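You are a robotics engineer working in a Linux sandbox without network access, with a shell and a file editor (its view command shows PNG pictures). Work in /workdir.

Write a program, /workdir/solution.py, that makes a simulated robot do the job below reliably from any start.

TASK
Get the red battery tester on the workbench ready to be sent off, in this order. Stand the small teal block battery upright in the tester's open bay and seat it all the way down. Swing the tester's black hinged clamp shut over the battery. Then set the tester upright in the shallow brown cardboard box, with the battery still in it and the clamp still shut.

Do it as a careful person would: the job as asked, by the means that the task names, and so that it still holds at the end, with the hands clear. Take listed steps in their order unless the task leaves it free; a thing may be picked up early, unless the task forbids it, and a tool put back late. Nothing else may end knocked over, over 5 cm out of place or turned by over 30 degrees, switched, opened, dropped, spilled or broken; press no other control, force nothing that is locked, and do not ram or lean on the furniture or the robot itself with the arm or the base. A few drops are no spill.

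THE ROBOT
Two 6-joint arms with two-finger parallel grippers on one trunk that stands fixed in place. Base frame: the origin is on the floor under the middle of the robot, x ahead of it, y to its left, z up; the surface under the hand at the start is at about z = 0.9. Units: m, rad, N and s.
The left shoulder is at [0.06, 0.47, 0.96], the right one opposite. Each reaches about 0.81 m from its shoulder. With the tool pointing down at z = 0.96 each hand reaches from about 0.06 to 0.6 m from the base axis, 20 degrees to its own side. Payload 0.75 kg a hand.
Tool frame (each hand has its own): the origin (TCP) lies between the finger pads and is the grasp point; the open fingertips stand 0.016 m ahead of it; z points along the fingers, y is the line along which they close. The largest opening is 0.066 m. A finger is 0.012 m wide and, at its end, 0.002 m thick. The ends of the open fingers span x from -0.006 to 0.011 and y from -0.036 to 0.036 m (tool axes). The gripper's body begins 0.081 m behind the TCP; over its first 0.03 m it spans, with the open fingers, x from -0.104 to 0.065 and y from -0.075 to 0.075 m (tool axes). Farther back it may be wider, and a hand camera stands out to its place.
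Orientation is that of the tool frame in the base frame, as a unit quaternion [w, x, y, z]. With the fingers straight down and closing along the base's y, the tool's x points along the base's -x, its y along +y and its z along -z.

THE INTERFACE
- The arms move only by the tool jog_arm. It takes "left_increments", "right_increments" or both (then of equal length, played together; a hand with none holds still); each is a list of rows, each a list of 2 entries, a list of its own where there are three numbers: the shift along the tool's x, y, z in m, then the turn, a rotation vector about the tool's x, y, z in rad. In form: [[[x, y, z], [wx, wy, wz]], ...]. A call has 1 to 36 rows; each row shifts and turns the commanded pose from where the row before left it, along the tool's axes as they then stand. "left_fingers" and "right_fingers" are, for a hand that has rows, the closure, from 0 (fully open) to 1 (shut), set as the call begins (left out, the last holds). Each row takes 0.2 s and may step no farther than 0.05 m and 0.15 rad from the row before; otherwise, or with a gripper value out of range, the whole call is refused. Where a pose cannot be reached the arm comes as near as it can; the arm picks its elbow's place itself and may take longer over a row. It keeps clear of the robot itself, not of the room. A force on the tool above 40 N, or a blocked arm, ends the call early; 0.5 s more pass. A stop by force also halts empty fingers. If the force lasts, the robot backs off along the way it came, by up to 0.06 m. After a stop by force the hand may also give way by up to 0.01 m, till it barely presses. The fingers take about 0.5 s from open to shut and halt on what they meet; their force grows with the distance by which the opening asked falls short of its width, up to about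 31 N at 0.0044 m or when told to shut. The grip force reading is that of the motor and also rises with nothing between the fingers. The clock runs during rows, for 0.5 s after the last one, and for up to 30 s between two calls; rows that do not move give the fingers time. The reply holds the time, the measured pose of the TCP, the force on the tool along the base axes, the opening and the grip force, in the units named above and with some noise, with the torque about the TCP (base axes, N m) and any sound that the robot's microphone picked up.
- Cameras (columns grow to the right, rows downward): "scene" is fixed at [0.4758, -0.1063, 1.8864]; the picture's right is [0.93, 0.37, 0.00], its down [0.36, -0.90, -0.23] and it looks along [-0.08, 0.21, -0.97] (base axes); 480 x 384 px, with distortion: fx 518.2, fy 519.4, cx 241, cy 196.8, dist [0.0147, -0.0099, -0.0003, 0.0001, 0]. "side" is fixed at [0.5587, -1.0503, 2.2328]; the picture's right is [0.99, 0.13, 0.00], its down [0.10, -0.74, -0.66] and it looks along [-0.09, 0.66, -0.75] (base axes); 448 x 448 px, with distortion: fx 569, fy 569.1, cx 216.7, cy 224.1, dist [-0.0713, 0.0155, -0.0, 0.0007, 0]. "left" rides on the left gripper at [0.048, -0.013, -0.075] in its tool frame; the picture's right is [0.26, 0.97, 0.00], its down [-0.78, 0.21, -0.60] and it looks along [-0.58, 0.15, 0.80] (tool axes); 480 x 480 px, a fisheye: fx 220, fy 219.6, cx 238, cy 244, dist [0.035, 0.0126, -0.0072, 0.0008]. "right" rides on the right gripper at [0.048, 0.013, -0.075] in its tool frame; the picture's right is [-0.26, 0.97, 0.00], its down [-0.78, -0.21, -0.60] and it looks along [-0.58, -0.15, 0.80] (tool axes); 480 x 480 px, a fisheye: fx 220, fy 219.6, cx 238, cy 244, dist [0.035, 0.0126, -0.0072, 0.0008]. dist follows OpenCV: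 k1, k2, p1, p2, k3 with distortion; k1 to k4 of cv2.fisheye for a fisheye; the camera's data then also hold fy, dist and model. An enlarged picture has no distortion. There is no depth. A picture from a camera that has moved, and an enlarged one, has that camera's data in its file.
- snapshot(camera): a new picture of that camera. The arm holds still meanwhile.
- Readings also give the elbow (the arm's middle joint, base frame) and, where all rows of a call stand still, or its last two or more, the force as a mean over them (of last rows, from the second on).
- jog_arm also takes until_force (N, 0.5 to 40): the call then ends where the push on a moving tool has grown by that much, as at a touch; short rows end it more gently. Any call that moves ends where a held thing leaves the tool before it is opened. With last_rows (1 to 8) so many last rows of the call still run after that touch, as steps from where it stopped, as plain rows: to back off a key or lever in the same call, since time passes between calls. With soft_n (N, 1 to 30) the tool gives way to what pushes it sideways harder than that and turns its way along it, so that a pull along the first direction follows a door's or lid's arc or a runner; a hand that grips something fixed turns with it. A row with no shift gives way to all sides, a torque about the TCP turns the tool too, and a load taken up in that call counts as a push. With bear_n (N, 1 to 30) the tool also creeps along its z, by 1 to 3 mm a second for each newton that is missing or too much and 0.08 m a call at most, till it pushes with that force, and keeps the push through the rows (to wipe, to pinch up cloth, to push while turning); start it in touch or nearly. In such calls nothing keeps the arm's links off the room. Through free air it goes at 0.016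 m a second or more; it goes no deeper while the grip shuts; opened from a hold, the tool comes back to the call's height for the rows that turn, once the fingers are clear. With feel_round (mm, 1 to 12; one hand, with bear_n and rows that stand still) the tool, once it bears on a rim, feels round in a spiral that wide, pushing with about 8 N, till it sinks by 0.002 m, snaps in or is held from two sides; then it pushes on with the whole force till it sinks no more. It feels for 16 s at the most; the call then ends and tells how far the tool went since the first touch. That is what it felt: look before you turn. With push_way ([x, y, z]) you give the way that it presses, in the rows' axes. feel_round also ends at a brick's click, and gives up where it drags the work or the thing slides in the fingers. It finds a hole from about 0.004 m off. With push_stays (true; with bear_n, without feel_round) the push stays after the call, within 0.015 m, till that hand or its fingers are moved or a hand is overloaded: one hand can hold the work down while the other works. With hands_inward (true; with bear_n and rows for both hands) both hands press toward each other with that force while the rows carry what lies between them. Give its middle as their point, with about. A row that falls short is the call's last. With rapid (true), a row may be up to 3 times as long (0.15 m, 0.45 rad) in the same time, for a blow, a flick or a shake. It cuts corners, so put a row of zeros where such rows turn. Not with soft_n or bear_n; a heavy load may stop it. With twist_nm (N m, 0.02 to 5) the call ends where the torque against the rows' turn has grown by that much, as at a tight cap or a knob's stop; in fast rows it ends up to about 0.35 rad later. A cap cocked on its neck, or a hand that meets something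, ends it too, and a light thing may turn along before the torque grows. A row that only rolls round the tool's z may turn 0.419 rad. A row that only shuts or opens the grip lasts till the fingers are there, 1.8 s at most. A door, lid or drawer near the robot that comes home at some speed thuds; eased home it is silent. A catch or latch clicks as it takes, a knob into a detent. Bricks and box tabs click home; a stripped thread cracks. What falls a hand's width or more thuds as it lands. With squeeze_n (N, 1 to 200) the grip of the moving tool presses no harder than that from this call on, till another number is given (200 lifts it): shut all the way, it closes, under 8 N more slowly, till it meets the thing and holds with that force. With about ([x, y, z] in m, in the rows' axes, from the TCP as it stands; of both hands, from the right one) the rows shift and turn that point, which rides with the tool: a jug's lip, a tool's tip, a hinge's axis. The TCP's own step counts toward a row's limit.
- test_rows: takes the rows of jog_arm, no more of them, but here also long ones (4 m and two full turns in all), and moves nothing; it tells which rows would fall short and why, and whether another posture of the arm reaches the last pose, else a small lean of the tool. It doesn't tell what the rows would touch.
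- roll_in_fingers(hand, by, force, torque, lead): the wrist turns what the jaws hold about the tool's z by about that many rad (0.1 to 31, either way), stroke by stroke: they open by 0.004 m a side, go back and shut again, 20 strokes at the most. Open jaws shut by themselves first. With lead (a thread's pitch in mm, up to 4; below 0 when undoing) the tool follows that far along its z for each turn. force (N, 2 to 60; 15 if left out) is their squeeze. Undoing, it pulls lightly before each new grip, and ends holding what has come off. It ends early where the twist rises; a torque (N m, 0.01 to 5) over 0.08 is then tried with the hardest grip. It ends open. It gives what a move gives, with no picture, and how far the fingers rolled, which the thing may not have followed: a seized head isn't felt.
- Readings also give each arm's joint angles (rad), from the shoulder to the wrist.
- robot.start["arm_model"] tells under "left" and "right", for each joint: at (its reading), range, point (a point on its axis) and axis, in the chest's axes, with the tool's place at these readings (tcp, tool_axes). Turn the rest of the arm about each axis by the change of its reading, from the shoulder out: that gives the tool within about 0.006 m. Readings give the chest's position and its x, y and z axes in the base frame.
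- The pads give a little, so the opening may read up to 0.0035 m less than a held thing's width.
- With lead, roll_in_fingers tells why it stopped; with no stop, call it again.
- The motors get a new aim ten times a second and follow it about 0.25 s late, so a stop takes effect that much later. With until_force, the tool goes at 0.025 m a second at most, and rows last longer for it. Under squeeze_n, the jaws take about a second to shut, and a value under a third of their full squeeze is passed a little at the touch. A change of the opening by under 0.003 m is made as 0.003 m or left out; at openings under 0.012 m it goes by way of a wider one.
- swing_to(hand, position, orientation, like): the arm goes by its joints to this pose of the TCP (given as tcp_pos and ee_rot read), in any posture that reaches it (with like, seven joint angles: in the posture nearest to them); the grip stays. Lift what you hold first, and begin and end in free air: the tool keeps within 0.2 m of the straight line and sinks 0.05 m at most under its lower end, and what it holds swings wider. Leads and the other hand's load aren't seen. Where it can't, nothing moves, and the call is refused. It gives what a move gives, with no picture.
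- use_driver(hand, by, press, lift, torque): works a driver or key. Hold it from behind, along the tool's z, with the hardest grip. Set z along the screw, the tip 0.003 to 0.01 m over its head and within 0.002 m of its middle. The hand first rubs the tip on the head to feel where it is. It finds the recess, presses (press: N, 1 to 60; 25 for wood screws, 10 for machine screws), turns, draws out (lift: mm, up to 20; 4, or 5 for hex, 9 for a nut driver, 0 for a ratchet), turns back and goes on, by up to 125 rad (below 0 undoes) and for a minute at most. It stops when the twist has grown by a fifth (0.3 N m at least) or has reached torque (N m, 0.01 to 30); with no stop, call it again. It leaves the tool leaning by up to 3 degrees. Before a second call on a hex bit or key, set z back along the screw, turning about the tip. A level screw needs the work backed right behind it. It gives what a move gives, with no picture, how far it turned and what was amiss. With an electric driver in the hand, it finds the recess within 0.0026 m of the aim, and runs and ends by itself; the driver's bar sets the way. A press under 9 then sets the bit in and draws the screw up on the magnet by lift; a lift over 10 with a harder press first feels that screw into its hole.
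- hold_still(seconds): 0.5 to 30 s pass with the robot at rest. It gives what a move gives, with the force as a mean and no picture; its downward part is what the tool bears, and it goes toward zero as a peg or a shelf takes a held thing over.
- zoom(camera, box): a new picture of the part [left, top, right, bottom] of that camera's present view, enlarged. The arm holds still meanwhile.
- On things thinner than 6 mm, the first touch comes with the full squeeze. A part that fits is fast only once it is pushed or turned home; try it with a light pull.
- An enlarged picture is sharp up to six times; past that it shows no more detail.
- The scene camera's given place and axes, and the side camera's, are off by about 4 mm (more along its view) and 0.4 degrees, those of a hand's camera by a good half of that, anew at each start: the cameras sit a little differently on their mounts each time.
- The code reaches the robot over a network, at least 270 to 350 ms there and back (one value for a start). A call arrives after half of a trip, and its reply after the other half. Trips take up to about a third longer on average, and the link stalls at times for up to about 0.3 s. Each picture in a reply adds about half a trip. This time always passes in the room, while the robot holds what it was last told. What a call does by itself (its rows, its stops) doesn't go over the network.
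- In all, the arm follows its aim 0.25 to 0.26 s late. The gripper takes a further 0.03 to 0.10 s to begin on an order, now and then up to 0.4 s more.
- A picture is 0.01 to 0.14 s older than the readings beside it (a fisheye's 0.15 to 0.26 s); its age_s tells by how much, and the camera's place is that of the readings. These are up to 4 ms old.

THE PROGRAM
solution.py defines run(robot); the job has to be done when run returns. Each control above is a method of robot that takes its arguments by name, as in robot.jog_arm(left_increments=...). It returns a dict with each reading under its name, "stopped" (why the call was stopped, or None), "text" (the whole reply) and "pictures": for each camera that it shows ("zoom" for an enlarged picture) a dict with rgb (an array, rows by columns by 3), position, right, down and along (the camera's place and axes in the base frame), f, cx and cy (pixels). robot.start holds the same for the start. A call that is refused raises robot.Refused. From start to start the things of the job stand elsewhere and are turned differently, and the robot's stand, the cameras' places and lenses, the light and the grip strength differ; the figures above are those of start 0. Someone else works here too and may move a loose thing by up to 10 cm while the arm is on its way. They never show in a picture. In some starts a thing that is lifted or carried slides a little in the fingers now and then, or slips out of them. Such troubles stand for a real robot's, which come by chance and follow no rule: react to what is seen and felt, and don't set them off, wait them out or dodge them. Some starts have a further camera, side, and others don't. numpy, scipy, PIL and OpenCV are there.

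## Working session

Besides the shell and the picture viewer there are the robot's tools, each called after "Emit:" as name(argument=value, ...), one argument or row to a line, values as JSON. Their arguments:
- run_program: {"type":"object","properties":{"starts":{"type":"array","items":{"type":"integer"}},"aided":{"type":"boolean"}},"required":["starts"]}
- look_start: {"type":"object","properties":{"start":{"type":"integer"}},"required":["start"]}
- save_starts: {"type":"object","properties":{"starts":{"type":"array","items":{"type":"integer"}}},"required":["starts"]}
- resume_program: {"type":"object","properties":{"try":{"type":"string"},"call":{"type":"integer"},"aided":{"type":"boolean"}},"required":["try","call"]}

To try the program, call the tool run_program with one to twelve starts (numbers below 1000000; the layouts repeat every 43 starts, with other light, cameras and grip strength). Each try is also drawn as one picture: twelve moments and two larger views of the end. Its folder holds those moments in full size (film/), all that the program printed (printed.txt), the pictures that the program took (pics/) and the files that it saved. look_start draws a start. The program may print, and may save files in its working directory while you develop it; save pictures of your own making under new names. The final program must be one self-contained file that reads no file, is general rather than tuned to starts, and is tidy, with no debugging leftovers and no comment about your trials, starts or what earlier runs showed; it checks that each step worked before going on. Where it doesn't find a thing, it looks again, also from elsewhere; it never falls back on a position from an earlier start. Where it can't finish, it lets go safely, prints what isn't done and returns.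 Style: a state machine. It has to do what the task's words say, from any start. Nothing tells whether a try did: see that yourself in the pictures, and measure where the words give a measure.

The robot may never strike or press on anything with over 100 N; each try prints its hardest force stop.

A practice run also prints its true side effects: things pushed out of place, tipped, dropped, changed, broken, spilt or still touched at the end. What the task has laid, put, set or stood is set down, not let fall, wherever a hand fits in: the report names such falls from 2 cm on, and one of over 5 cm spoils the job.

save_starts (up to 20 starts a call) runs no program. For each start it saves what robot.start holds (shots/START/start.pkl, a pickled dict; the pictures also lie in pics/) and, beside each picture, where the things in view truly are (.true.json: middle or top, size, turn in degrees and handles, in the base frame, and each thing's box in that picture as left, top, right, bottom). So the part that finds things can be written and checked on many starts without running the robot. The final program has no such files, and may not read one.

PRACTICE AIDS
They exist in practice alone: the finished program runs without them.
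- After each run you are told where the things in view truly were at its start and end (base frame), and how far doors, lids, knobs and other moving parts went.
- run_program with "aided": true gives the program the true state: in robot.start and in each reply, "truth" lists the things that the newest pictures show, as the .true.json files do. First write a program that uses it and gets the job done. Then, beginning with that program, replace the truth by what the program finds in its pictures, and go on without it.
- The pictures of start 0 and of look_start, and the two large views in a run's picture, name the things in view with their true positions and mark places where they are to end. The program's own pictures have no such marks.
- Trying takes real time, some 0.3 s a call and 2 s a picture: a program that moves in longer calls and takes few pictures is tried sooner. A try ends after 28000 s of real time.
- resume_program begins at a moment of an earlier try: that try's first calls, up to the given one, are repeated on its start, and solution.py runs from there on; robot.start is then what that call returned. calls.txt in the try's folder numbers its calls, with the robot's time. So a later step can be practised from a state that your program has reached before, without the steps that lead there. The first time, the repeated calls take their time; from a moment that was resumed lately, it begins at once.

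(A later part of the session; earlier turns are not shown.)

```bash
cd /workdir; ls; wc -l src/* dev/*; cat src/a_geom.py
```

```text
dev
mont.py
pics
runs
shots
solution.py
src
start0
tab.py
     126 src/a_geom.py
     275 src/b_pic.py
     178 src/c_arm.py
     222 src/d_plan.py
  148804 dev/D.pkl
      56 dev/base.py
      33 dev/cal1.py
      26 dev/cal2.py
      28 dev/common.py
      18 dev/dbg.py
      21 dev/e1.py
      15 dev/e2.py
      37 dev/e3.py
      25 dev/e4.py
      90 dev/fit.py
      29 dev/p1.py
      18 dev/t1.py
      25 dev/tri.py
      16 dev/v2.py
      17 dev/v3.py
  150059 total
import functools
import itertools

import cv2
import numpy as np
from scipy.ndimage import map_coordinates
from scipy.spatial.transform import Rotation

MM = 1e-3
DEG = np.pi / 180
EYE = np.eye(3)
UP = EYE[2]
BENCH = 0.9


# ---------------------------------------------------------------- geometry

def rot(vector):
    return Rotation.from_rotvec(vector).as_matrix()


def rot_vector(matrix):
    return Rotation.from_matrix(matrix).as_rotvec()


def rot_z(angle):
    return rot(UP * angle)


def pose(matrix=EYE, point=(0, 0, 0)):
    out = np.eye(4)
    out[:3, :3], out[:3, 3] = matrix, point
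    return out


def flat_pose(x, y, yaw, z=BENCH):
    return pose(rot_z(yaw), (x, y, z))


def inverse(T):
    return pose(T[:3, :3].T, -T[:3, :3].T @ T[:3, 3])


def apply(T, points):
    return np.asarray(points, float) @ T[:3, :3].T + T[:3, 3]


def shifted(T, vector):
    return pose(T[:3, :3], T[:3, 3] + vector)


def yaw_of(T):
    return np.arctan2(T[1, 0], T[0, 0])


def lean_of(T):
    return np.arccos(np.clip(T[2, 2], -1, 1))


def wrap(angle, period=2 * np.pi):
    return (angle + period / 2) % period - period / 2


def unit(vectors):
    return vectors / (np.linalg.norm(vectors, axis=-1, keepdims=True) + 1e-12)


def dot(a, b):
    return (a * b).sum(-1)


def gap_between(A, B):
    """Distance and angle between two poses."""
    return np.linalg.norm(A[:3, 3] - B[:3, 3]), np.linalg.norm(rot_vector(A[:3, :3].T @ B[:3, :3]))


def block(x0, x1, y0, y1, z0, z1):
    """A cuboid, given in millimetres, as its lowest and highest corner."""
    return np.array([[x0, y0, z0], [x1, y1, z1]]) * MM


def corners(cuboid):
    return np.array(list(itertools.product(*cuboid.T)))


def grown(cuboid, margin):
    return cuboid + np.array([[-margin], [margin]])


def tool_axes(heading, tilt):
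    """Fingers down, leaning by tilt towards heading; the hand camera looks that way too."""
    return rot_z(heading) @ rot([0, -tilt, 0]) @ np.diag([-1.0, 1.0, -1.0])


# ---------------------------------------------------------------- shapes
# Tester frame: origin under the middle of the case, y towards the clamp's post.

CASE = block(-60, 60, -50, 50, 0, 30)
COLLAR = block(13.8, 54.2, 8.9, 41.1, 30, 43.8)
BAY = block(18, 50, 13, 37, 30, 43.8)
POST = block(22, 46, 43.1, 49.6, 28, 79.5)
DISPLAY = block(-51.8, 3.6, 8.9, 35.3, 30, 30.6)
BUTTON = block(25, 43, -31, -13, 30, 42)
SEAT = np.array([34, 25, 30]) * MM
HINGE = np.array([34, 53, 85]) * MM
CLAMP_OPEN = 115 * DEG
CLAMP_PLATE = block(-16, 16, -42, 0, -3, 3)
CLAMP_TAB = block(-9, 9, -63, -42, -4, 4)
BATTERY = block(-13, 13, -8.5, 8.5, 0, 45)
BOX = block(-210, 210, -140, 140, 0, 60)
BOX_WALL, BOX_FLOOR = 3 * MM, 4 * MM
WIDEST = 66 * MM
TIP = np.array([3, 0, 16]) * MM
FINGER_SECTIONS = np.array([[16, -3, 9, 0, 2], [-9, -10, 16, 1, 12], [-34, -19, 22, 2, 23],
                            [-54, -25, 32, 3, 26], [-75, -19, 22, 4, 26]]) * MM


def clamp_frame(angle):
    return pose(rot([-angle, 0, 0]), HINGE)


def finger_slices(opening):
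    """The corners of the fingers' cross-sections in the tool frame: finger, section, corner."""
    return np.array([[[[x, side * (opening / 2 + y), z] for x in (x0, x1) for y in (y0, y1)]
                      for z, x0, x1, y0, y1 in FINGER_SECTIONS] for side in (-1, 1)])
```

```bash
cd /workdir; cat src/b_pic.py
```

```text
# ---------------------------------------------------------------- pictures

class Picture:
    """One picture with its lens; place is the camera's pose in the base frame as far as it is known."""

    def __init__(self, data):
        self.rgb = np.asarray(data["rgb"]).astype(np.float32)
        self.focus = np.array([data["f"], data.get("fy", data["f"])], float)
        self.centre = np.array([data["cx"], data["cy"]], float)
        self.fisheye = data.get("model") == "fisheye"
        self.dist = np.array(data.get("dist", np.zeros(5)), float)
        axes = np.array([data["right"], data["down"], data["along"]], float).T
        self.place = pose(Rotation.from_matrix(axes).as_matrix(), data["position"])
        self.size = np.array(self.rgb.shape[1::-1])
        self.smooth = cv2.GaussianBlur(self.rgb, (0, 0), 0.8)
        self.clear = np.ones(self.rgb.shape[:2], np.uint8)
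        self.on_hand = False

    def project(self, points):
        """Pixels of points given in the camera's frame."""
        k = self.dist
        if self.fisheye:
            radius = np.linalg.norm(points[..., :2], axis=-1, keepdims=True) + 1e-12
            angle = np.minimum(np.arctan2(radius, points[..., 2:]), 1.6)
            plane = points[..., :2] / radius * angle * np.polyval([*k[3::-1], 1], angle ** 2)
        else:
            plane = points[..., :2] / np.maximum(points[..., 2:], 1e-3)
            square = np.minimum((plane ** 2).sum(-1, keepdims=True), 1.5)
            plane = plane * (1 + k[0] * square + k[1] * square ** 2)
        return plane * self.focus + self.centre

    def pixels(self, points):
        """Pixels of points given in the base frame."""
        return self.project(apply(inverse(self.place), points))

    def sample(self, image, pixels, outside=0.0):
        return map_coordinates(image, [pixels[..., 1], pixels[..., 0]], order=1, cval=outside)

    def cover(self, points, margin=0):
        """Marks the convex hull of these points of the camera's frame as hiding what is behind."""
        hull = cv2.convexHull(np.clip(self.project(points), -5000, 5000).astype(np.int32))
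        cv2.fillConvexPoly(self.clear, hull, 0)
        if margin:
            cv2.polylines(self.clear, [hull], True, 0, 2 * margin)

    def cover_fingers(self, mount, opening):
        self.on_hand = True
        for finger in apply(inverse(mount), finger_slices(opening)):
            for near, far in zip(finger[:-1], finger[1:]):
                self.cover(np.vstack([near, far]), int(0.02 * self.focus[0]))

    def top_view(self, image, middle, half, cell, z):
        """The image laid on the level plane at height z; rows follow y and columns x."""
        steps = np.arange(-round(half / cell), round(half / cell) + 1) * cell
        x, y = np.meshgrid(middle[0] + steps, middle[1] + steps)
        where = self.pixels(np.stack([x, y, np.full_like(x, z)], -1)).astype(np.float32)
        return cv2.remap(image.astype(np.float32), where[..., 0], where[..., 1], cv2.INTER_LINEAR), x, y

    def hue_map(self):
        hsv = cv2.cvtColor(self.smooth / 255, cv2.COLOR_RGB2HSV)
        return hsv[..., 0], hsv[..., 1], hsv[..., 2] * 255

    def red(self):
        hue, saturation, value = self.hue_map()
        return (abs(wrap(hue, 360)) < 14) & (saturation > 0.55) & (value > 25)

    def teal(self):
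        hue, saturation, value = self.hue_map()
        return (hue > 125) & (hue < 188) & (saturation > 0.3) & (value > 20)

    def blue(self):
        hue, saturation, value = self.hue_map()
        return (hue >= 188) & (hue < 220) & (saturation > 0.55) & (value > 30)

    def channels(self):
        """Pictures in which the case, the display, the bay's rim and the battery stand out."""
        r, g, b = np.moveaxis(self.smooth, -1, 0)
        return [r - 1.5 * g, g - 0.3 * r, b, (g + b) / 2 - 0.9 * r]


RED, PALE, SILVER, TEAL = range(4)


# ---------------------------------------------------------------- fitting shapes to edges
# An edge sample is a row: point, direction of the edge, outward direction, channel.

def edge_samples(start, along, length, outward, channel, spacing):
    count = max(2, int(length / spacing))
    points = start + np.outer((np.arange(count) + 0.5) / count * length, along)
    return np.c_[points, np.tile(np.r_[along, outward, channel], (count, 1))]


def outline(cuboid, radius, eye, channel, spacing=3 * MM):
    """The outline of a cuboid with rounded edges as seen from eye."""
    low, high = grown(cuboid, -radius)
    rows = [np.zeros((0, 10))]
    for a, side_b, side_c, turn in itertools.product(range(3), (-1, 1), (-1, 1), (-1, 1)):
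        b, c = (a + 1) % 3, (a + 2) % 3
        start = np.where(EYE[b] * side_b + EYE[c] * side_c > 0, high, low)
        ray = (start - eye) * (1 - EYE[a])
        ratio = min(1.0, radius / (np.linalg.norm(ray) + 1e-9))
        normal = turn * np.cross(EYE[a], unit(ray)) * np.sqrt(1 - ratio ** 2) - unit(ray) * ratio
        if normal[b] * side_b > 0.02 and normal[c] * side_c > 0.02:
            rows.append(edge_samples(start + normal * radius, EYE[a], high[a] - low[a], normal, channel, spacing))
    return np.vstack(rows)


def top_edges(cuboid, channel, way=1, spacing=2 * MM):
    rows = []
    for a, side in itertools.product((0, 1), (0, 1)):
        start = cuboid[1].copy()
        start[a], start[1 - a] = cuboid[0, a] + MM, cuboid[side, 1 - a]
        length = cuboid[1, a] - cuboid[0, a] - 2 * MM
        rows.append(edge_samples(start, EYE[a], length, EYE[1 - a] * (2 * side - 1) * way, channel, spacing))
    return np.vstack(rows)


def crosses(points, rays, cuboids):
    """Which of the segments from points to points + rays pass through one of the cuboids."""
    hit = np.zeros(len(points), bool)
    rays = np.where(abs(rays) < 1e-9, 1e-9, rays)
    for low, high in cuboids:
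        a, b = (low - points) / rays, (high - points) / rays
        enter, leave = np.minimum(a, b).max(1), np.maximum(a, b).min(1)
        hit |= (leave > np.maximum(enter, 2 * MM / np.linalg.norm(rays, axis=1))) & (enter < 1)
    return hit


def unhidden(edges, eye, in_front, behind=()):
    points = edges[:, :3]
    return edges[~crosses(points, eye - points, in_front) & ~crosses(points, points - eye, behind)]


def tester_edges(eye, loaded=False):
    """The tester's edges seen from eye; loaded tells that the battery stands in the bay."""
    tall = [POST] + [grown(BATTERY + SEAT, 3 * MM)] * loaded
    collar = grown(COLLAR, -0.4 * MM)
    return np.vstack([
        unhidden(outline(CASE, 5 * MM, eye, RED), eye, tall[1:], tall + [COLLAR, BUTTON]),
        unhidden(outline(POST, 0.5 * MM, eye, RED), eye, tall[1:], [grown(CASE, MM), COLLAR]),
        unhidden(top_edges(DISPLAY, PALE), eye, tall + [collar]),
        unhidden(top_edges(COLLAR, SILVER), eye, tall),
        unhidden(top_edges(BAY, SILVER, -1), eye, tall)])


def match_edges(picture, channels, seen, edges, reach):
    """Looks across each visible edge for the step in its channel: edges, pixels, normals, strengths."""
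    at = picture.project(apply(seen, edges[:, :3]))
    keep = picture.sample(picture.clear, at) > 0.5
    edges, at = edges[keep], at[keep]
    along = unit(picture.project(apply(seen, edges[:, :3] + 1e-4 * edges[:, 3:6])) - at)
    outward = picture.project(apply(seen, edges[:, :3] + 1e-4 * edges[:, 6:9])) - at
    normal = np.c_[-along[:, 1], along[:, 0]]
    normal *= np.sign((normal * outward).sum(1))[:, None]
    offsets = np.arange(-reach - 1, reach + 1.01, 0.5)
    grid = (at[:, None, None] + normal[:, None, None] * offsets[:, None, None]
            + along[:, None, None] * np.array([[-1.5], [0], [1.5]]))
    profile = np.zeros(grid.shape[:2])
    for index, channel in enumerate(channels):
        own = edges[:, 9] == index
        profile[own] = picture.sample(channel, grid[own], np.nan).mean(2)
    offsets = offsets[1:-1]
    drop = np.nan_to_num(profile[:, :-2] - profile[:, 2:])
    best = np.argmax(drop * np.exp(-0.5 * (offsets / reach) ** 2), 1)
    strength = drop[np.arange(len(edges)), best]
    weight = np.clip(drop - 0.6 * strength[:, None], 0, None) * (abs(offsets - offsets[best, None]) <= 2.5)
    found = (weight * offsets).sum(1) / (weight.sum(1) + 1e-9)
    return edges, at + normal * found[:, None], normal, strength


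class Fit:
    """A shape's pose in the camera's frame, with the number and share of its visible edges that agree."""

    def __init__(self, picture, start, edges_from, spread, reaches=(12, 8, 5, 3, 3), pivot=np.zeros(3)):
        channels = picture.channels()
        self.picture, self.share, self.count = picture, 0.0, 0
        self.seen = start
        state = np.zeros(6)

        def moved(x):
            return start @ pose(rot(x[3:]), x[:3] + pivot - rot(x[3:]) @ pivot)

        for reach in reaches:
            edges = edges_from(inverse(self.seen)[:3, 3])
            edges, found, normal, strength = match_edges(picture, channels, self.seen, edges, reach)
            usable = strength > 2.5
            if usable.sum() < 12:
                self.share, self.count = 0.0, 0
                return

            def miss(x):
                return ((picture.project(apply(moved(x), edges[:, :3])) - found) * normal).sum(1)

            for _ in range(4):
                residual = miss(state)
                slope = np.array([miss(state + d) - residual for d in np.eye(6) * 1e-5]).T / 1e-5
                weight = usable / (1 + (residual / (reach / 5)) ** 2) / max(4.0, reach)
                normal_matrix = slope.T @ (slope * weight[:, None]) + np.diag(spread ** -2.0)
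                state = state - np.linalg.solve(normal_matrix, slope.T @ (weight * residual) + state / spread ** 2)
            self.seen = moved(state)
            agree = usable & (abs(miss(state)) < 1.3)
            self.share, self.count = agree.mean(), agree.sum()
            self.doubt = np.sqrt(np.diag(np.linalg.inv(normal_matrix)))

    @property
    def pose(self):
        return self.picture.place @ self.seen


def spread_for(picture):
    """How far a thing that stands on the bench may seem to be off a first guess in this picture."""
    if picture.on_hand:
        return np.array([20 * MM, 20 * MM, 15 * MM, 5 * DEG, 5 * DEG, 10 * DEG])
    return np.array([20 * MM, 20 * MM, 2 * MM, 0.5 * DEG, 0.5 * DEG, 10 * DEG])


def blobs(mask, x, y, cell):
    """Area and middle of each patch of a mask over a top view, largest first."""
    count, labels = cv2.connectedComponents(mask.astype(np.uint8))
    found = [((labels == i).sum() * cell ** 2, np.array([x[labels == i].mean(), y[labels == i].mean()]))
             for i in range(1, count)]
    return sorted(found, key=lambda item: -item[0])


def match_silhouette(picture, mask, middle, parts, level, yaws, half, cell):
    """Slides the shape's parts, each painted with its value, over the top view; gives the best poses."""
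    evidence = np.where(mask, 1.0, -1.0) * picture.clear
    view, x, y = picture.top_view(evidence, middle, 1.6 * half, cell, BENCH + level)
    eye = picture.place[:3, 3] - [*middle, BENCH]
    size, found = round(half / cell), []
    for yaw, scale in itertools.product(yaws, (0.92, 1.0, 1.08) if picture.on_hand else (1.0,)):
        canvas = np.zeros((2 * size + 1, 2 * size + 1), np.float32)
        for points, value in parts:
            points = points @ rot_z(yaw).T
            flat = eye[:2] + (points[:, :2] - eye[:2]) * (eye[2] - level) / np.maximum(eye[2] - points[:, 2:], 0.02)
            hull = cv2.convexHull(np.round((flat * scale / cell + size) * 16).astype(np.int32))
            cv2.fillConvexPoly(canvas, hull, value, shift=4)
        score = cv2.matchTemplate(view, canvas, cv2.TM_CCORR)
        row, column = np.add(np.unravel_index(score.argmax(), score.shape), size)
        spot = np.array([x[row, column], y[row, column], BENCH + level])
        spot = picture.place[:3, 3] + (spot - picture.place[:3, 3]) / scale
        found.append((score.max() / abs(canvas).sum(), flat_pose(*spot[:2], yaw, spot[2] - level)))
    return [T for _, T in sorted(found, key=lambda item: -item[0])]


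def fit_tester(picture, guess, loaded=False, reaches=(12, 8, 5, 3, 3)):
    return Fit(picture, inverse(picture.place) @ guess, lambda eye: tester_edges(eye, loaded),
               spread_for(picture), reaches)


def red_patch(picture):
    """The middle of the largest red patch on the bench, or None."""
    view, x, y = picture.top_view(picture.red(), (0.55, 0.1), 0.5, 3 * MM, BENCH + CASE[1, 2])
    mask = cv2.morphologyEx((view > 0.5).astype(np.uint8), cv2.MORPH_CLOSE, np.ones((5, 5)))
    found = blobs(mask * (x > 0.2) * (x < 0.9), x, y, 3 * MM)
    return found[0][1] if found and found[0][0] > 15e-4 else None


def search_tester(picture, loaded=False):
    """Finds the tester anywhere on the bench in this picture; gives its best fit, or None."""
    middle = red_patch(picture)
    if middle is None:
        return None
    ring = corners(CASE + [[-0.012, -0.012, 0], [0.012, 0.012, 0]])
    parts = [(ring, -0.5), (corners(CASE), 0.5), (corners(DISPLAY), -1.5), (corners(BUTTON), -1.5),
             (corners(COLLAR)[1::2], -0.7), (corners(POST), 0.7)]
    guesses = match_silhouette(picture, picture.red(), middle, parts, CASE[1, 2],
                               np.arange(0, 360, 6) * DEG, 0.12, 2 * MM)
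    scale = picture.focus[0] / np.linalg.norm(guesses[0][:3, 3] - picture.place[:3, 3]) * MM
    reaches = np.clip(np.array([9, 7, 5, 3, 2, 1, 1]) * scale, 3, 25)
    other = next(T for T in guesses if abs(wrap(yaw_of(T) - yaw_of(guesses[0]))) > 30 * DEG)
    fits = [fit_tester(picture, T, loaded, reaches) for T in guesses[:2] + [other]]
    return max(fits, key=lambda fit: fit.share)
```

```bash
cd /workdir; cat src/c_arm.py; cat src/d_plan.py
```

```text
# ---------------------------------------------------------------- the arm

class Trouble(Exception):
    """A step did not work."""


class Reach:
    """Closed-form joint angles of the left arm, elbow up, for telling what it reaches."""

    def __init__(self, start):
        model = start["arm_model"]["left"]
        chest = pose(np.array(start["chest axes"], float).T, start["chest position"])
        self.shoulder, elbow, wrist, tcp = apply(chest, [model["point"][i] for i in (1, 3, 5)] + [model["tcp"]])
        self.upper, self.lower, self.hand = np.linalg.norm([elbow - self.shoulder, wrist - elbow, tcp - wrist], axis=1)
        used = [0, 1, 3, 4, 5, 6]
        self.limits = np.array(model["range"], float)[used]
        self.limits[3] = np.clip(self.limits[3], -1.6, 1.6)
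        self.limits[4, 0] = 0.25
        self.zero = np.zeros(6)
        now = self.joints(chest @ pose(np.array(model["tool_axes"], float).T, model["tcp"]))[0]
        self.zero[1:3] = (np.array(model["at"], float)[used] - now)[1:3]

    def bearing(self, point):
        return np.arctan2(point[..., 1] - self.shoulder[1], point[..., 0] - self.shoulder[0])

    def distance(self, point):
        return np.linalg.norm(point[..., :2] - self.shoulder[:2], axis=-1)

    def joints(self, T):
        """Joint angles for one or many poses, and how much farther the wrist could go from the shoulder."""
        x, y, z, tcp = np.moveaxis(T[..., :3, :], -1, 0)
        wrist = tcp - self.hand * z
        bearing, out, high = self.bearing(wrist), self.distance(wrist), wrist[..., 2] - self.shoulder[2]
        span, a, b = np.hypot(out, high), self.upper, self.lower
        bend = np.arccos(np.clip((span ** 2 - a ** 2 - b ** 2) / (2 * a * b), -1, 1))
        rise = np.arctan2(high, out) + np.arctan2(b * np.sin(bend), a + b * np.cos(bend))
        c, s = np.cos(bearing), np.sin(bearing)
        forearm = np.stack([c * np.cos(rise - bend), s * np.cos(rise - bend), np.sin(rise - bend)], -1)
        level, axis = np.stack([-s, c, 0 * c], -1), unit(np.cross(forearm, z))
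        twist = np.arctan2(dot(np.cross(axis, level), forearm), dot(level, axis))
        pitch = np.arccos(np.clip(dot(forearm, z), -1, 1))
        roll = np.arctan2(-dot(axis, x), dot(axis, y))
        return np.stack([-bearing, -rise, bend, twist, pitch, roll], -1) + self.zero, a + b - span

    def room(self, T):
        """How much is left before a limit, in metres; a joint counts with 0.15 m for each radian."""
        angles, stretch = self.joints(T)
        spare = np.minimum(angles - self.limits[:, 0], self.limits[:, 1] - angles)
        return np.minimum(stretch, 0.15 * spare.min(-1))

    def path(self, A, B, step, turn):
        """Poses on a straight line from A to B; the tool rolls the way round that its joint allows."""
        ends = []
        for T in (A, B):
            axis = np.cross(-UP, T[:3, 2])
            swing = unit(axis) * np.arctan2(np.linalg.norm(axis), -T[2, 2])
            ahead = rot(-swing) @ -T[:3, 0]
            ends.append(np.r_[T[:3, 3], swing, np.arctan2(ahead[1], ahead[0])])
        roll = self.joints(B)[0][5] - self.joints(A)[0][5] + self.bearing(B[:3, 3]) - self.bearing(A[:3, 3])
        ends[1][6] = ends[0][6] + roll + wrap(ends[1][6] - ends[0][6] - roll)
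        change = ends[1] - ends[0]
        count = int(max(np.linalg.norm(change[:3]) / step, np.linalg.norm(change[3:]) / turn)) + 1
        states = ends[0] + np.outer(np.arange(1, count + 1) / count, change)
        return [pose(rot(s[3:6]) @ tool_axes(s[6], 0), s[:3]) for s in states]


class Hand:
    """The left hand. Its poses are true ones: the readings plus the error that the camera has shown."""

    def __init__(self, robot):
        self.robot, self.reply = robot, robot.start
        self.reach = Reach(robot.start)
        self.aim = self.reading
        self.skew, self.sag = np.zeros(3), 0.0
        self.mount = inverse(self.reading) @ Picture(robot.start["pictures"]["left"]).place
        self.lens = Picture(robot.start["pictures"]["left"])

    @property
    def reading(self):
        w, x, y, z = self.reply["left_ee_rot"]
        return pose(Rotation.from_quat([x, y, z, w]).as_matrix(), self.reply["left_tcp_pos"])

    @property
    def opening(self):
        return self.reply["left_opening"]

    @property
    def force(self):
        return np.array(self.reply["left_contact_force"], float)

    def corrected(self, T, way=1):
        """True poses from read ones, or the other way round."""
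        out = np.array(T, float).reshape(-1, 4, 4)
        error = rot(np.outer(self.reach.bearing(out[:, :3, 3]), UP)) @ self.skew
        out[:, :3, :3] = rot(way * error) @ out[:, :3, :3]
        out[:, 2, 3] += way * self.sag
        return out.reshape(np.shape(T))

    def room(self, T):
        return self.reach.room(self.corrected(T, -1))

    @property
    def pose(self):
        return self.corrected(self.reading)

    def level_by(self, picture, seen):
        """Corrects the hand's lean and height from a thing that stands level on the bench."""
        thing = picture.place @ seen
        fix = np.cross(thing[:3, 2], UP)
        self.skew = self.skew + rot_z(-self.reach.bearing(self.reading[:3, 3])) @ fix
        self.sag += BENCH - (self.pose @ self.mount @ seen)[2, 3]
        picture.place = self.pose @ self.mount

    def play(self, poses, opening=None, **options):
        """Sends the commanded pose through these poses, given as the motors read them."""
        if opening is not None:
            options["left_fingers"] = float(np.clip(1 - opening / WIDEST, 0, 1))
        for first in range(0, len(poses), 36):
            rows = []
            for T in poses[first:first + 36]:
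                step = inverse(self.aim) @ T
                rows.append([step[:3, 3].tolist(), rot_vector(step[:3, :3]).tolist()])
                self.aim = T
            self.reply = self.robot.jog_arm(left_increments=rows, **options)
            self.note("play")
            if self.reply["stopped"] or "out of reach" in self.reply["text"]:
                self.aim = self.reading
                return False
        return True

    def note(self, tag):
        pass

    def move(self, *targets, step=0.03, turn=0.12, **options):
        poses = [self.aim]
        for T in targets:
            poses += self.reach.path(poses[-1], self.corrected(T, -1), step, turn)
        return self.play(poses[1:], **options)

    def nudge(self, target, step=0.01, gain=1.0, **options):
        """Moves the commanded pose by what the hand lacks to the target, keeping what friction takes."""
        wanted, now = self.corrected(target, -1), self.reading
        turn = rot(gain * rot_vector(wanted[:3, :3] @ now[:3, :3].T))
        goal = pose(turn @ self.aim[:3, :3], self.aim[:3, 3] + gain * (wanted[:3, 3] - now[:3, 3]))
        return self.play(self.reach.path(self.aim, goal, step, 0.06), **options)

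    def settle(self, target, within=1.2 * MM, tries=6):
        for _ in range(tries):
            distance, angle = gap_between(self.pose, target)
            if distance < within and angle < 1.2 * DEG:
                return True
            if not self.nudge(target, gain=0.8):
                return False
        return gap_between(self.pose, target)[0] < 2 * within

    def grip(self, opening, rows=4, **options):
        return self.play([self.aim] * rows, opening, **options)

    def look(self, points=None):
        """A picture from the hand's camera: the whole view, or enlarged around these points."""
        if points is None:
            data = self.robot.snapshot(camera="left")["pictures"]["left"]
        else:
            at = self.lens.project(apply(inverse(self.pose @ self.mount), points))
            data = self.robot.zoom(camera="left", box=frame_around(at, self.lens.size, 45, 150))["pictures"]["zoom"]
        picture = Picture(data)
        picture.place = self.pose @ self.mount
        picture.cover_fingers(self.mount, self.opening)
        return picture


def frame_around(pixels, size, least, most):
    middle = (pixels.min(0) + pixels.max(0)) / 2
    half = np.clip(np.ptp(pixels, axis=0).max() / 2 + 12, least, most)
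    middle = np.clip(middle, half, size - half)
    return [int(v) for v in (*(middle - half), *(middle + half))]


# ---------------------------------------------------------------- keeping clear

def skin(cuboid, spacing):
    """Points spread over a cuboid's surface."""
    axes = [np.linspace(low, high, int((high - low) / spacing) + 2) for low, high in cuboid.T]
    points = np.stack(np.meshgrid(*axes), -1).reshape(-1, 3)
    return points[(np.isclose(points, cuboid[0]) | np.isclose(points, cuboid[1])).any(1)]


GRIPPER_BODY = np.vstack([skin(block(-22, 24, -76, 76, -103, -75), 14 * MM),
                          skin(block(-40, 32, -40, 40, -135, -86), 20 * MM),
                          skin(block(24, 65, -27, 1, -94, -71), 12 * MM),
                          skin(block(-114, -50, -24, 24, -142, -95), 16 * MM),
                          skin(block(-33, 33, -33, 33, -230, -135), 30 * MM)])
BATTERY_SKIN = skin(BATTERY, 12 * MM)
TESTER_SKIN = np.vstack([skin(CASE, 16 * MM), corners(POST)])


@functools.lru_cache(maxsize=None)
def gripper_points(opening):
    slices = finger_slices(opening)
    slices = np.concatenate([slices, (slices[:, :, :2] + slices[:, :, 2:]) / 2], 2)
    between = [slices[:, :-1] * (1 - share) + slices[:, 1:] * share for share in (0, 1 / 3, 2 / 3)]
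    return np.vstack([np.reshape(between, (-1, 3)), GRIPPER_BODY])


def clearance(points, solids):
    """The least distance of the points from the solids, each a pose with a cuboid; negative inside."""
    least = 0.1
    for T, cuboid in solids:
        beyond = abs((points - T[:3, 3]) @ T[:3, :3] - cuboid.mean(0)) - (cuboid[1] - cuboid[0]) / 2
        deepest = beyond.max(1)
        near = deepest < least + 1e-9
        if near.any():
            gaps = np.linalg.norm(np.maximum(beyond[near], 0), axis=1) + np.minimum(deepest[near], 0)
            least = min(least, gaps.min())
    return least


def tester_solids(T, clamp):
    hinged = [] if clamp is None else [(T @ clamp_frame(clamp), part) for part in (CLAMP_PLATE, CLAMP_TAB)]
    return [(T, part) for part in (CASE, COLLAR, POST, BUTTON)] + hinged


def box_solids(T):
    walls = []
    for axis, side in itertools.product((0, 1), (0, 1)):
        wall = BOX.copy()
        wall[1 - side, axis] = BOX[side, axis] + BOX_WALL * (1 - 2 * side)
        walls.append((T, wall))
    return walls


def reach_cost(room):
    return np.where(room < 6 * MM, np.inf, (np.maximum(28 * MM - room, 0) / (10 * MM)) ** 2)


def gap_cost(gap):
    return np.inf if gap < 6 * MM else (max(22 * MM - gap, 0) / (9 * MM)) ** 2


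# ---------------------------------------------------------------- ways to do each step

def tip_at(point, heading, tilt, tip=TIP):
    """The tool's pose with its fingertips at the point."""
    axes = tool_axes(heading, tilt)
    return pose(axes, point - axes @ tip)


def backed(T, distance):
    return shifted(T, -distance * T[:3, 2])


class Way:
    """One way to do a step: the tool's poses in the frame of the thing it works on, and how it is liked."""

    def __init__(self, poses, opening, cost, width=0.0, grip=None):
        self.poses, self.opening, self.cost, self.width, self.grip = np.array(poses), opening, cost, width, grip

    def gap(self, frame, solids):
        points = gripper_points(self.opening)
        return clearance(np.vstack([apply(T, points) for T in frame @ self.poses]), solids)


def tester_grips(clamp):
    """Grips across the bay's collar, or across the post; the tool's last pose is the grip."""
    ways = []
    for tilt in np.arange(0, 56, 5) * DEG:
        low = 33.5 * MM + 6 * MM * np.sin(tilt)
        choices = [((34 * MM, 20 * MM, low), 90, 40.4, 58, 0.0), ((34 * MM, 23 * MM, low), -90, 40.4, 58, 0.2),
                   ((33 * MM, 29 * MM, low), 0, 40.7, 56, 0.8), ((34 * MM, 29 * MM, low), 180, 40.7, 56, 1.0)]
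        if clamp:
            choices.append(((34 * MM, 42 * MM, 54 * MM), -90, 24, 46, 1.5))
        for point, heading, width, opening, cost in choices:
            grip = tip_at(np.array(point), heading * DEG, tilt)
            way = Way([backed(grip, 0.05), backed(grip, 0.025), grip], opening * MM,
                      cost + (tilt / (45 * DEG)) ** 2, width * MM, grip)
            if way.gap(np.eye(4), [(np.eye(4), BUTTON)] + tester_solids(np.eye(4), clamp)[4:]) > 7 * MM:
                ways.append(way)
    return ways


def battery_grip(heading, tilt, depth, lying=False):
    """A grip in the battery's frame; a heading along its y takes it by the narrow faces."""
    point = np.array([0, 0, BATTERY[1, 2] - depth]) + rot_z(heading)[:, 0] * 2 * MM * np.sin(tilt)
    grip = tip_at(point, heading, tilt)
    width = 2 * abs(grip[:3, 1]) @ BATTERY[1]
    return Way([backed(grip, 0.05), backed(grip, 0.025), grip], round(width + 24 * MM, 3), 0, width, grip)


def insertions():
    """Ways to bring the battery over the bay and down into it; grip is in the battery's frame."""
    ways = []
    for heading, tilts, depth, cost in ((90, range(15, 51, 5), 18, 0.0), (0, range(30, 51, 5), 13, 1.0),
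                                        (180, range(30, 51, 5), 13, 1.5)):
        for tilt in np.array(tilts) * DEG:
            hold = battery_grip(heading * DEG, tilt, depth * MM)
            seated = shifted(hold.grip, SEAT)
            above = shifted(seated, 0.028 * UP)
            poses = [shifted(above, rot_z(heading * DEG) @ [-0.03, 0, 0.006]), above, seated, backed(seated, 0.04)]
            way = Way(poses, round(hold.width + 8 * MM, 3), cost + ((tilt - 20 * DEG) / (30 * DEG)) ** 2,
                      hold.width, hold.grip)
            way.hold = heading * DEG, tilt, depth * MM
            ways.append(way)
    return ways


def clamp_pushes():
    """Ways to lay the inside of one open finger behind the clamp and draw it along its arc."""
    ways = []
    for side, skew, tilt in itertools.product((1, -1), (-40, -20, 0, 20, 40), (15, 30, 45, 60)):
        heading = np.arctan2(np.sin(skew * DEG), side * np.cos(skew * DEG))
        axes = tool_axes(heading, tilt * DEG)
        pad = TIP + [0, side * WIDEST / 2, -12 * MM]
        lead = 4 * MM + 9 * MM * abs(np.tan(skew * DEG))
        spots = [apply(clamp_frame(angle * DEG), [0, -50 * MM, 0]) + [0, lead + extra * MM, 0]
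                 for angle, extra in ((115, 20), (115, 0), (100, 0), (85, 0), (70, 0), (55, 0), (42, 0))]
        poses = [pose(axes, spot - axes @ pad) for spot in spots]
        way = Way([backed(poses[0], 0.05)] + poses, WIDEST, (skew / 35) ** 2 + ((tilt - 40) / 40) ** 2)
        entry = Way(way.poses[:2], WIDEST, 0)
        if (entry.gap(np.eye(4), tester_solids(np.eye(4), CLAMP_OPEN)) > 5 * MM
                and way.gap(np.eye(4), tester_solids(np.eye(4), 0.0)) > 8 * MM):
            ways.append(way)
    return ways


class Scene:
    """What is known of the things on the bench."""

    def __init__(self):
        self.tester = self.battery = self.box = None
        self.clamp, self.loaded = CLAMP_OPEN, False
        self.others = []

    def solids(self, *leave_out):
        solids = list(self.others) + [(pose(EYE, (0.6, 0, BENCH)), block(-400, 400, -900, 900, -100, 0))]
        if self.box is not None:
            solids += box_solids(self.box)
        if self.tester is not None and "tester" not in leave_out:
            solids += tester_solids(self.tester, self.clamp)
            solids += [(self.tester, BATTERY + SEAT)] * self.loaded
        if self.battery is not None and not self.loaded and "battery" not in leave_out:
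            solids.append((self.battery, BATTERY))
        return solids


class Planner:
    """Chooses among the ways by what the arm reaches and what stands about."""

    def __init__(self, hand, scene):
        self.hand, self.scene = hand, scene
        self.insertions, self.pushes = insertions(), clamp_pushes()
        self.lifts, self.drags = tester_grips(0.0), tester_grips(CLAMP_OPEN)

    def reach_costs(self, ways, frames):
        """For each frame and way, its cost without regard to what stands about."""
        poses = np.reshape(frames, (-1, 1, 1, 4, 4)) @ np.array([way.poses for way in ways])
        return reach_cost(self.hand.room(poses).min(-1)) + [way.cost for way in ways]

    def best(self, ways, frame, solids, extra=0.0):
        """The cheapest way that keeps clear, with its cost."""
        costs = self.reach_costs(ways, frame)[0] + extra
        choice, least = None, np.inf
        for index in np.argsort(costs):
            if costs[index] >= least:
                break
            cost = costs[index] + gap_cost(ways[index].gap(frame, solids))
            if cost < least:
                choice, least = ways[index], cost
        return choice, least

    def battery_pick(self, insertion, battery):
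        heading, tilt, depth = insertion.hold
        ways = [battery_grip(heading + turn, tilt, depth) for turn in (0, np.pi)]
        return self.best(ways, battery, self.scene.solids("battery"))

    def resting_place(self, way):
        """The best place in the box for the tester when it is held in this way, with its cost."""
        box = self.scene.box
        inner = BOX[1, :2] - BOX_WALL
        spots, costs = [], []
        for yaw in np.arange(0, 360, 10) * DEG:
            extent = abs(rot_z(yaw)[:2, :2]) @ CASE[1, :2]
            for margins in itertools.product((0.014, 0.022, 0.035, 0.055), repeat=2):
                for signs in itertools.product((-1, 1), repeat=2):
                    spots.append(box @ flat_pose(*(signs * (inner - extent - margins)), yaw, BOX_FLOOR))
                    costs.append(sum((max(0.035 - margin, 0) / 0.015) ** 2 for margin in margins))
        spots = np.array(spots)
        raised = np.array([way.grip, shifted(way.grip, CARRY * UP)])
        costs = costs + reach_cost(self.hand.room(spots[:, None] @ raised).min(-1))
        choice, least, solids = None, np.inf, box_solids(box) + self.scene.others
        for index in np.argsort(costs)[:150]:
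            if costs[index] >= least:
                break
            cost = costs[index] + gap_cost(way.gap(spots[index], solids))
            if cost < least:
                choice, least = spots[index], cost
        return choice, least


CARRY = 0.074
```

```bash
cd /workdir; cat dev/common.py dev/dbg.py dev/e4.py dev/p1.py
```

```text
import sys,pickle,glob,json,time,os
for _f in sorted(glob.glob('/workdir/src/[a-d]_*.py')): exec(compile(open(_f).read(),_f,'exec'))
from PIL import Image
np.set_printoptions(precision=4,suppress=True,linewidth=170)
def meas(r,side='left'):
    q=r[side+'_ee_rot'];return pose(Rotation.from_quat([*q[1:],q[0]]).as_matrix(),r[side+'_tcp_pos'])
def truth(r): return {t['name']+('_top' if 'top' in t else ''):t for t in r['truth']}
def shot(s):
    T={}
    for f in glob.glob(f'/workdir/shots/{s}/pics/*.true.json'):
        for t in json.load(open(f))['things']: T[t['name']+('_top' if 'top' in t else '')]=t
    return pickle.load(open(f'/workdir/shots/{s}/start.pkl','rb')),T
def tpose(t): return flat_pose(*(t.get('centre') or t['top'])[:2],t['yaw']*DEG)
def handpic(data,r,side='left'):
    p=Picture(data);p.cover_fingers(inverse(meas(r,side))@p.place,r[side+'_opening']);return p
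def overlay(pic,pts=(),sc=1,mask=True,text=''):
    im=pic.rgb.copy()
    if mask: im[pic.clear==0]=im[pic.clear==0]*.7+[0,0,70]
    im=cv2.resize(np.clip(im,0,255).astype(np.uint8),None,fx=sc,fy=sc,interpolation=cv2.INTER_CUBIC)
    for P in pts:
        for u in pic.project(P):
            if np.all(abs(u)<5000): cv2.circle(im,tuple(np.round((u+.5)*sc-.5).astype(int).tolist()),1,(255,255,0),-1)
    cv2.putText(im,text,(3,14),0,.5,(255,255,255));return im
def grid(ims,cols,out='/workdir/pics/a.png',size=None):
    if size: ims=[cv2.resize(i,(size,int(size*i.shape[0]/i.shape[1])),interpolation=cv2.INTER_AREA) for i in ims]
    w=max(i.shape[1] for i in ims);h=max(i.shape[0] for i in ims);M=Image.new('RGB',(w*cols,h*((len(ims)+cols-1)//cols)))
    for k,i in enumerate(ims): M.paste(Image.fromarray(i),(w*(k%cols),h*(k//cols)))
    M.save(out)

import pickle
np.set_printoptions(precision=4,suppress=True,linewidth=170)
import builtins
_F=open('dbg.txt','w')
def dprint(*a): builtins.print(*a,file=_F,flush=True)
LOG=[];VERB=[1]
def truth(r): return {t['name']+('_top' if 'top' in t else ''):t for t in r.get('truth',[])}
def tpose(t): return flat_pose(*(t.get('centre') or t['top'])[:2],t['yaw']*DEG)
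def _note(s,tag):
    r=s.reply;M=s.reading
    extra=[l for l in r['text'].split('\n') if not l.startswith(('left_','right_','chest','clock')) and 'joints allow' not in l]
    tr=truth(r);o=''
    for k in('battery tester','block battery'):
        if k in tr:o+=f" {k[-6:]} {tr[k]['centre']} {tr[k]['yaw']} {tr[k]['tilt']}"
    if 'battery tester contact clamp' in tr:o+=f" cl {tr['battery tester contact clamp']['now']}"
    if VERB[0]:dprint(f"  . {r['clock']} p",s.pose[:3,3],'lag',np.round((M[:3,3]-s.aim[:3,3])*1e3,1),'F',r['left_contact_force'],'op',r['left_opening'],r['left_finger_force'],o,r['stopped'] or '',extra or '')
Hand.note=_note
print=dprint
def sight(H,T):
    pic=H.look(apply(T,np.vstack([corners(CASE),corners(POST)])));F=fit_tester(pic,T)
    if F.share<.75:F=search_tester(pic)
    H.level_by(pic,F.seen);P=F.pose
    print('sight',round(F.share,2),F.count,P[:3,3],round(yaw_of(P)/DEG,1),'skew',H.skew/DEG,'sag',round(H.sag*1e3,1));return flat_pose(*P[:2,3],yaw_of(P))
def shots(robot,P):
    for c in('scene','side'):
        p=Picture(robot.start['pictures'][c]);robot.zoom(camera=c,box=frame_around(p.pixels(P+corners(block(-60,60,-60,60,0,120))),p.size,30,100))
def run(robot):
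    H=Hand(robot);T=tpose(truth(robot.start)['battery tester'])
    az=H.reach.bearing(T[:3,3]);u=rot_z(az)[:,0]
    H.move(pose(tool_axes(az,.15),T[:3,3]-u*.09+UP*.2));T=sight(H,T);T=sight(H,T)
    head=yaw_of(T)+np.pi/2;B=abs(wrap(head-az))>2.3
    Rc=tool_axes(head+np.pi,.6) if B else tool_axes(head+np.pi,0)
    tip=np.array([.003,0,.016])
    def at(y,z): return pose(Rc,apply(T,[.034,y*MM,z*MM])-Rc@tip)
    arc=lambda a,r=52:(53-r*np.cos(a*DEG),85+r*np.sin(a*DEG))
    H.move(at(110,175),opening=0.004);H.settle(at(110,175),3*MM);T=sight(H,T)
    H.move(at(105,118));H.settle(at(105,118),2*MM)
    path=[arc(a) for a in (125,110,95,80,65,50,35,20,10,3)] if B else [(88,118),(72,124),(55,130),(42,134),(30,134),(12,125),(3,110),(0,98),(0,88)]
    for p in path:
        H.nudge(at(*p),step=.004)
        if p is path[3]:shots(robot,T[:3,3])
    H.nudge(at(0,130));H.grip(.066);T=sight(H,T);shots(robot,T[:3,3])
from common import *
class FakeRobot:
    def __init__(s,st): s.start=st
def setup(s):
    st,T=shot(s);H=Hand(FakeRobot(st));S=Scene();S.tester=tpose(T['battery tester']);S.battery=tpose(T['block battery']);S.box=tpose(T['ornament box_top'])
    b=T.get('pool water tester read button');px,py=(b['centre'][0]+.063,b['centre'][1]) if b else (.6,.4)
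    S.others=[(flat_pose(px,py,0),block(-90,90,-50,50,0,48)),(flat_pose(px,py,0),block(0,80,-35,35,0,82)),(flat_pose(px+.08,py-.12,0),block(-15,15,-15,15,0,62))]
    return H,S
def nm(w):
    if w is None:return '--'
    T=w.poses[-1];return f"h{np.arctan2(-T[1,0],-T[0,0])/DEG:.0f}t{np.arccos(-T[2,2])/DEG:.0f}"
if __name__=='__main__':
  P=None
  for s in range(43):
    H,S=setup(s);t0=time.time()
    if P is None:
        P=Planner(H,S)
        for k in('pushes','lifts','drags'):print(k,[nm(w) for w in getattr(P,k)])
        print('ins',[(nm(w),round(w.gap(np.eye(4),tester_solids(np.eye(4),CLAMP_OPEN))*1e3,1)) for w in P.insertions])
    P.hand,P.scene=H,S
    bay=apply(S.tester,SEAT);al=wrap(yaw_of(S.tester)+np.pi/2-H.reach.bearing(bay))/DEG
    pk=np.array([P.battery_pick(w,S.battery)[1] for w in P.insertions])
    i0,c0=P.best(P.insertions,S.tester,S.solids('tester','battery'))
    i,ci=P.best(P.insertions,S.tester,S.solids('tester','battery'),pk)
    p,cp=P.best(P.pushes,S.tester,S.solids('tester','battery'))
    pl=np.array([P.resting_place(w)[1] for w in P.lifts])
    l,cl=P.best(P.lifts,S.tester,S.solids('tester','battery'),pl)
    d,cd=P.best(P.drags,S.tester,S.solids('tester'))
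    print(f"{s} d{H.reach.distance(bay):.2f} a{al:.0f} ins {c0:.1f} {nm(i)} {ci:.1f} push {nm(p)} {cp:.1f} lift {nm(l)} {cl:.1f} (place {nm(P.lifts[pl.argmin()])} {pl.min():.1f}) drag {nm(d)} {cd:.1f} {time.time()-t0:.1f}s")
```

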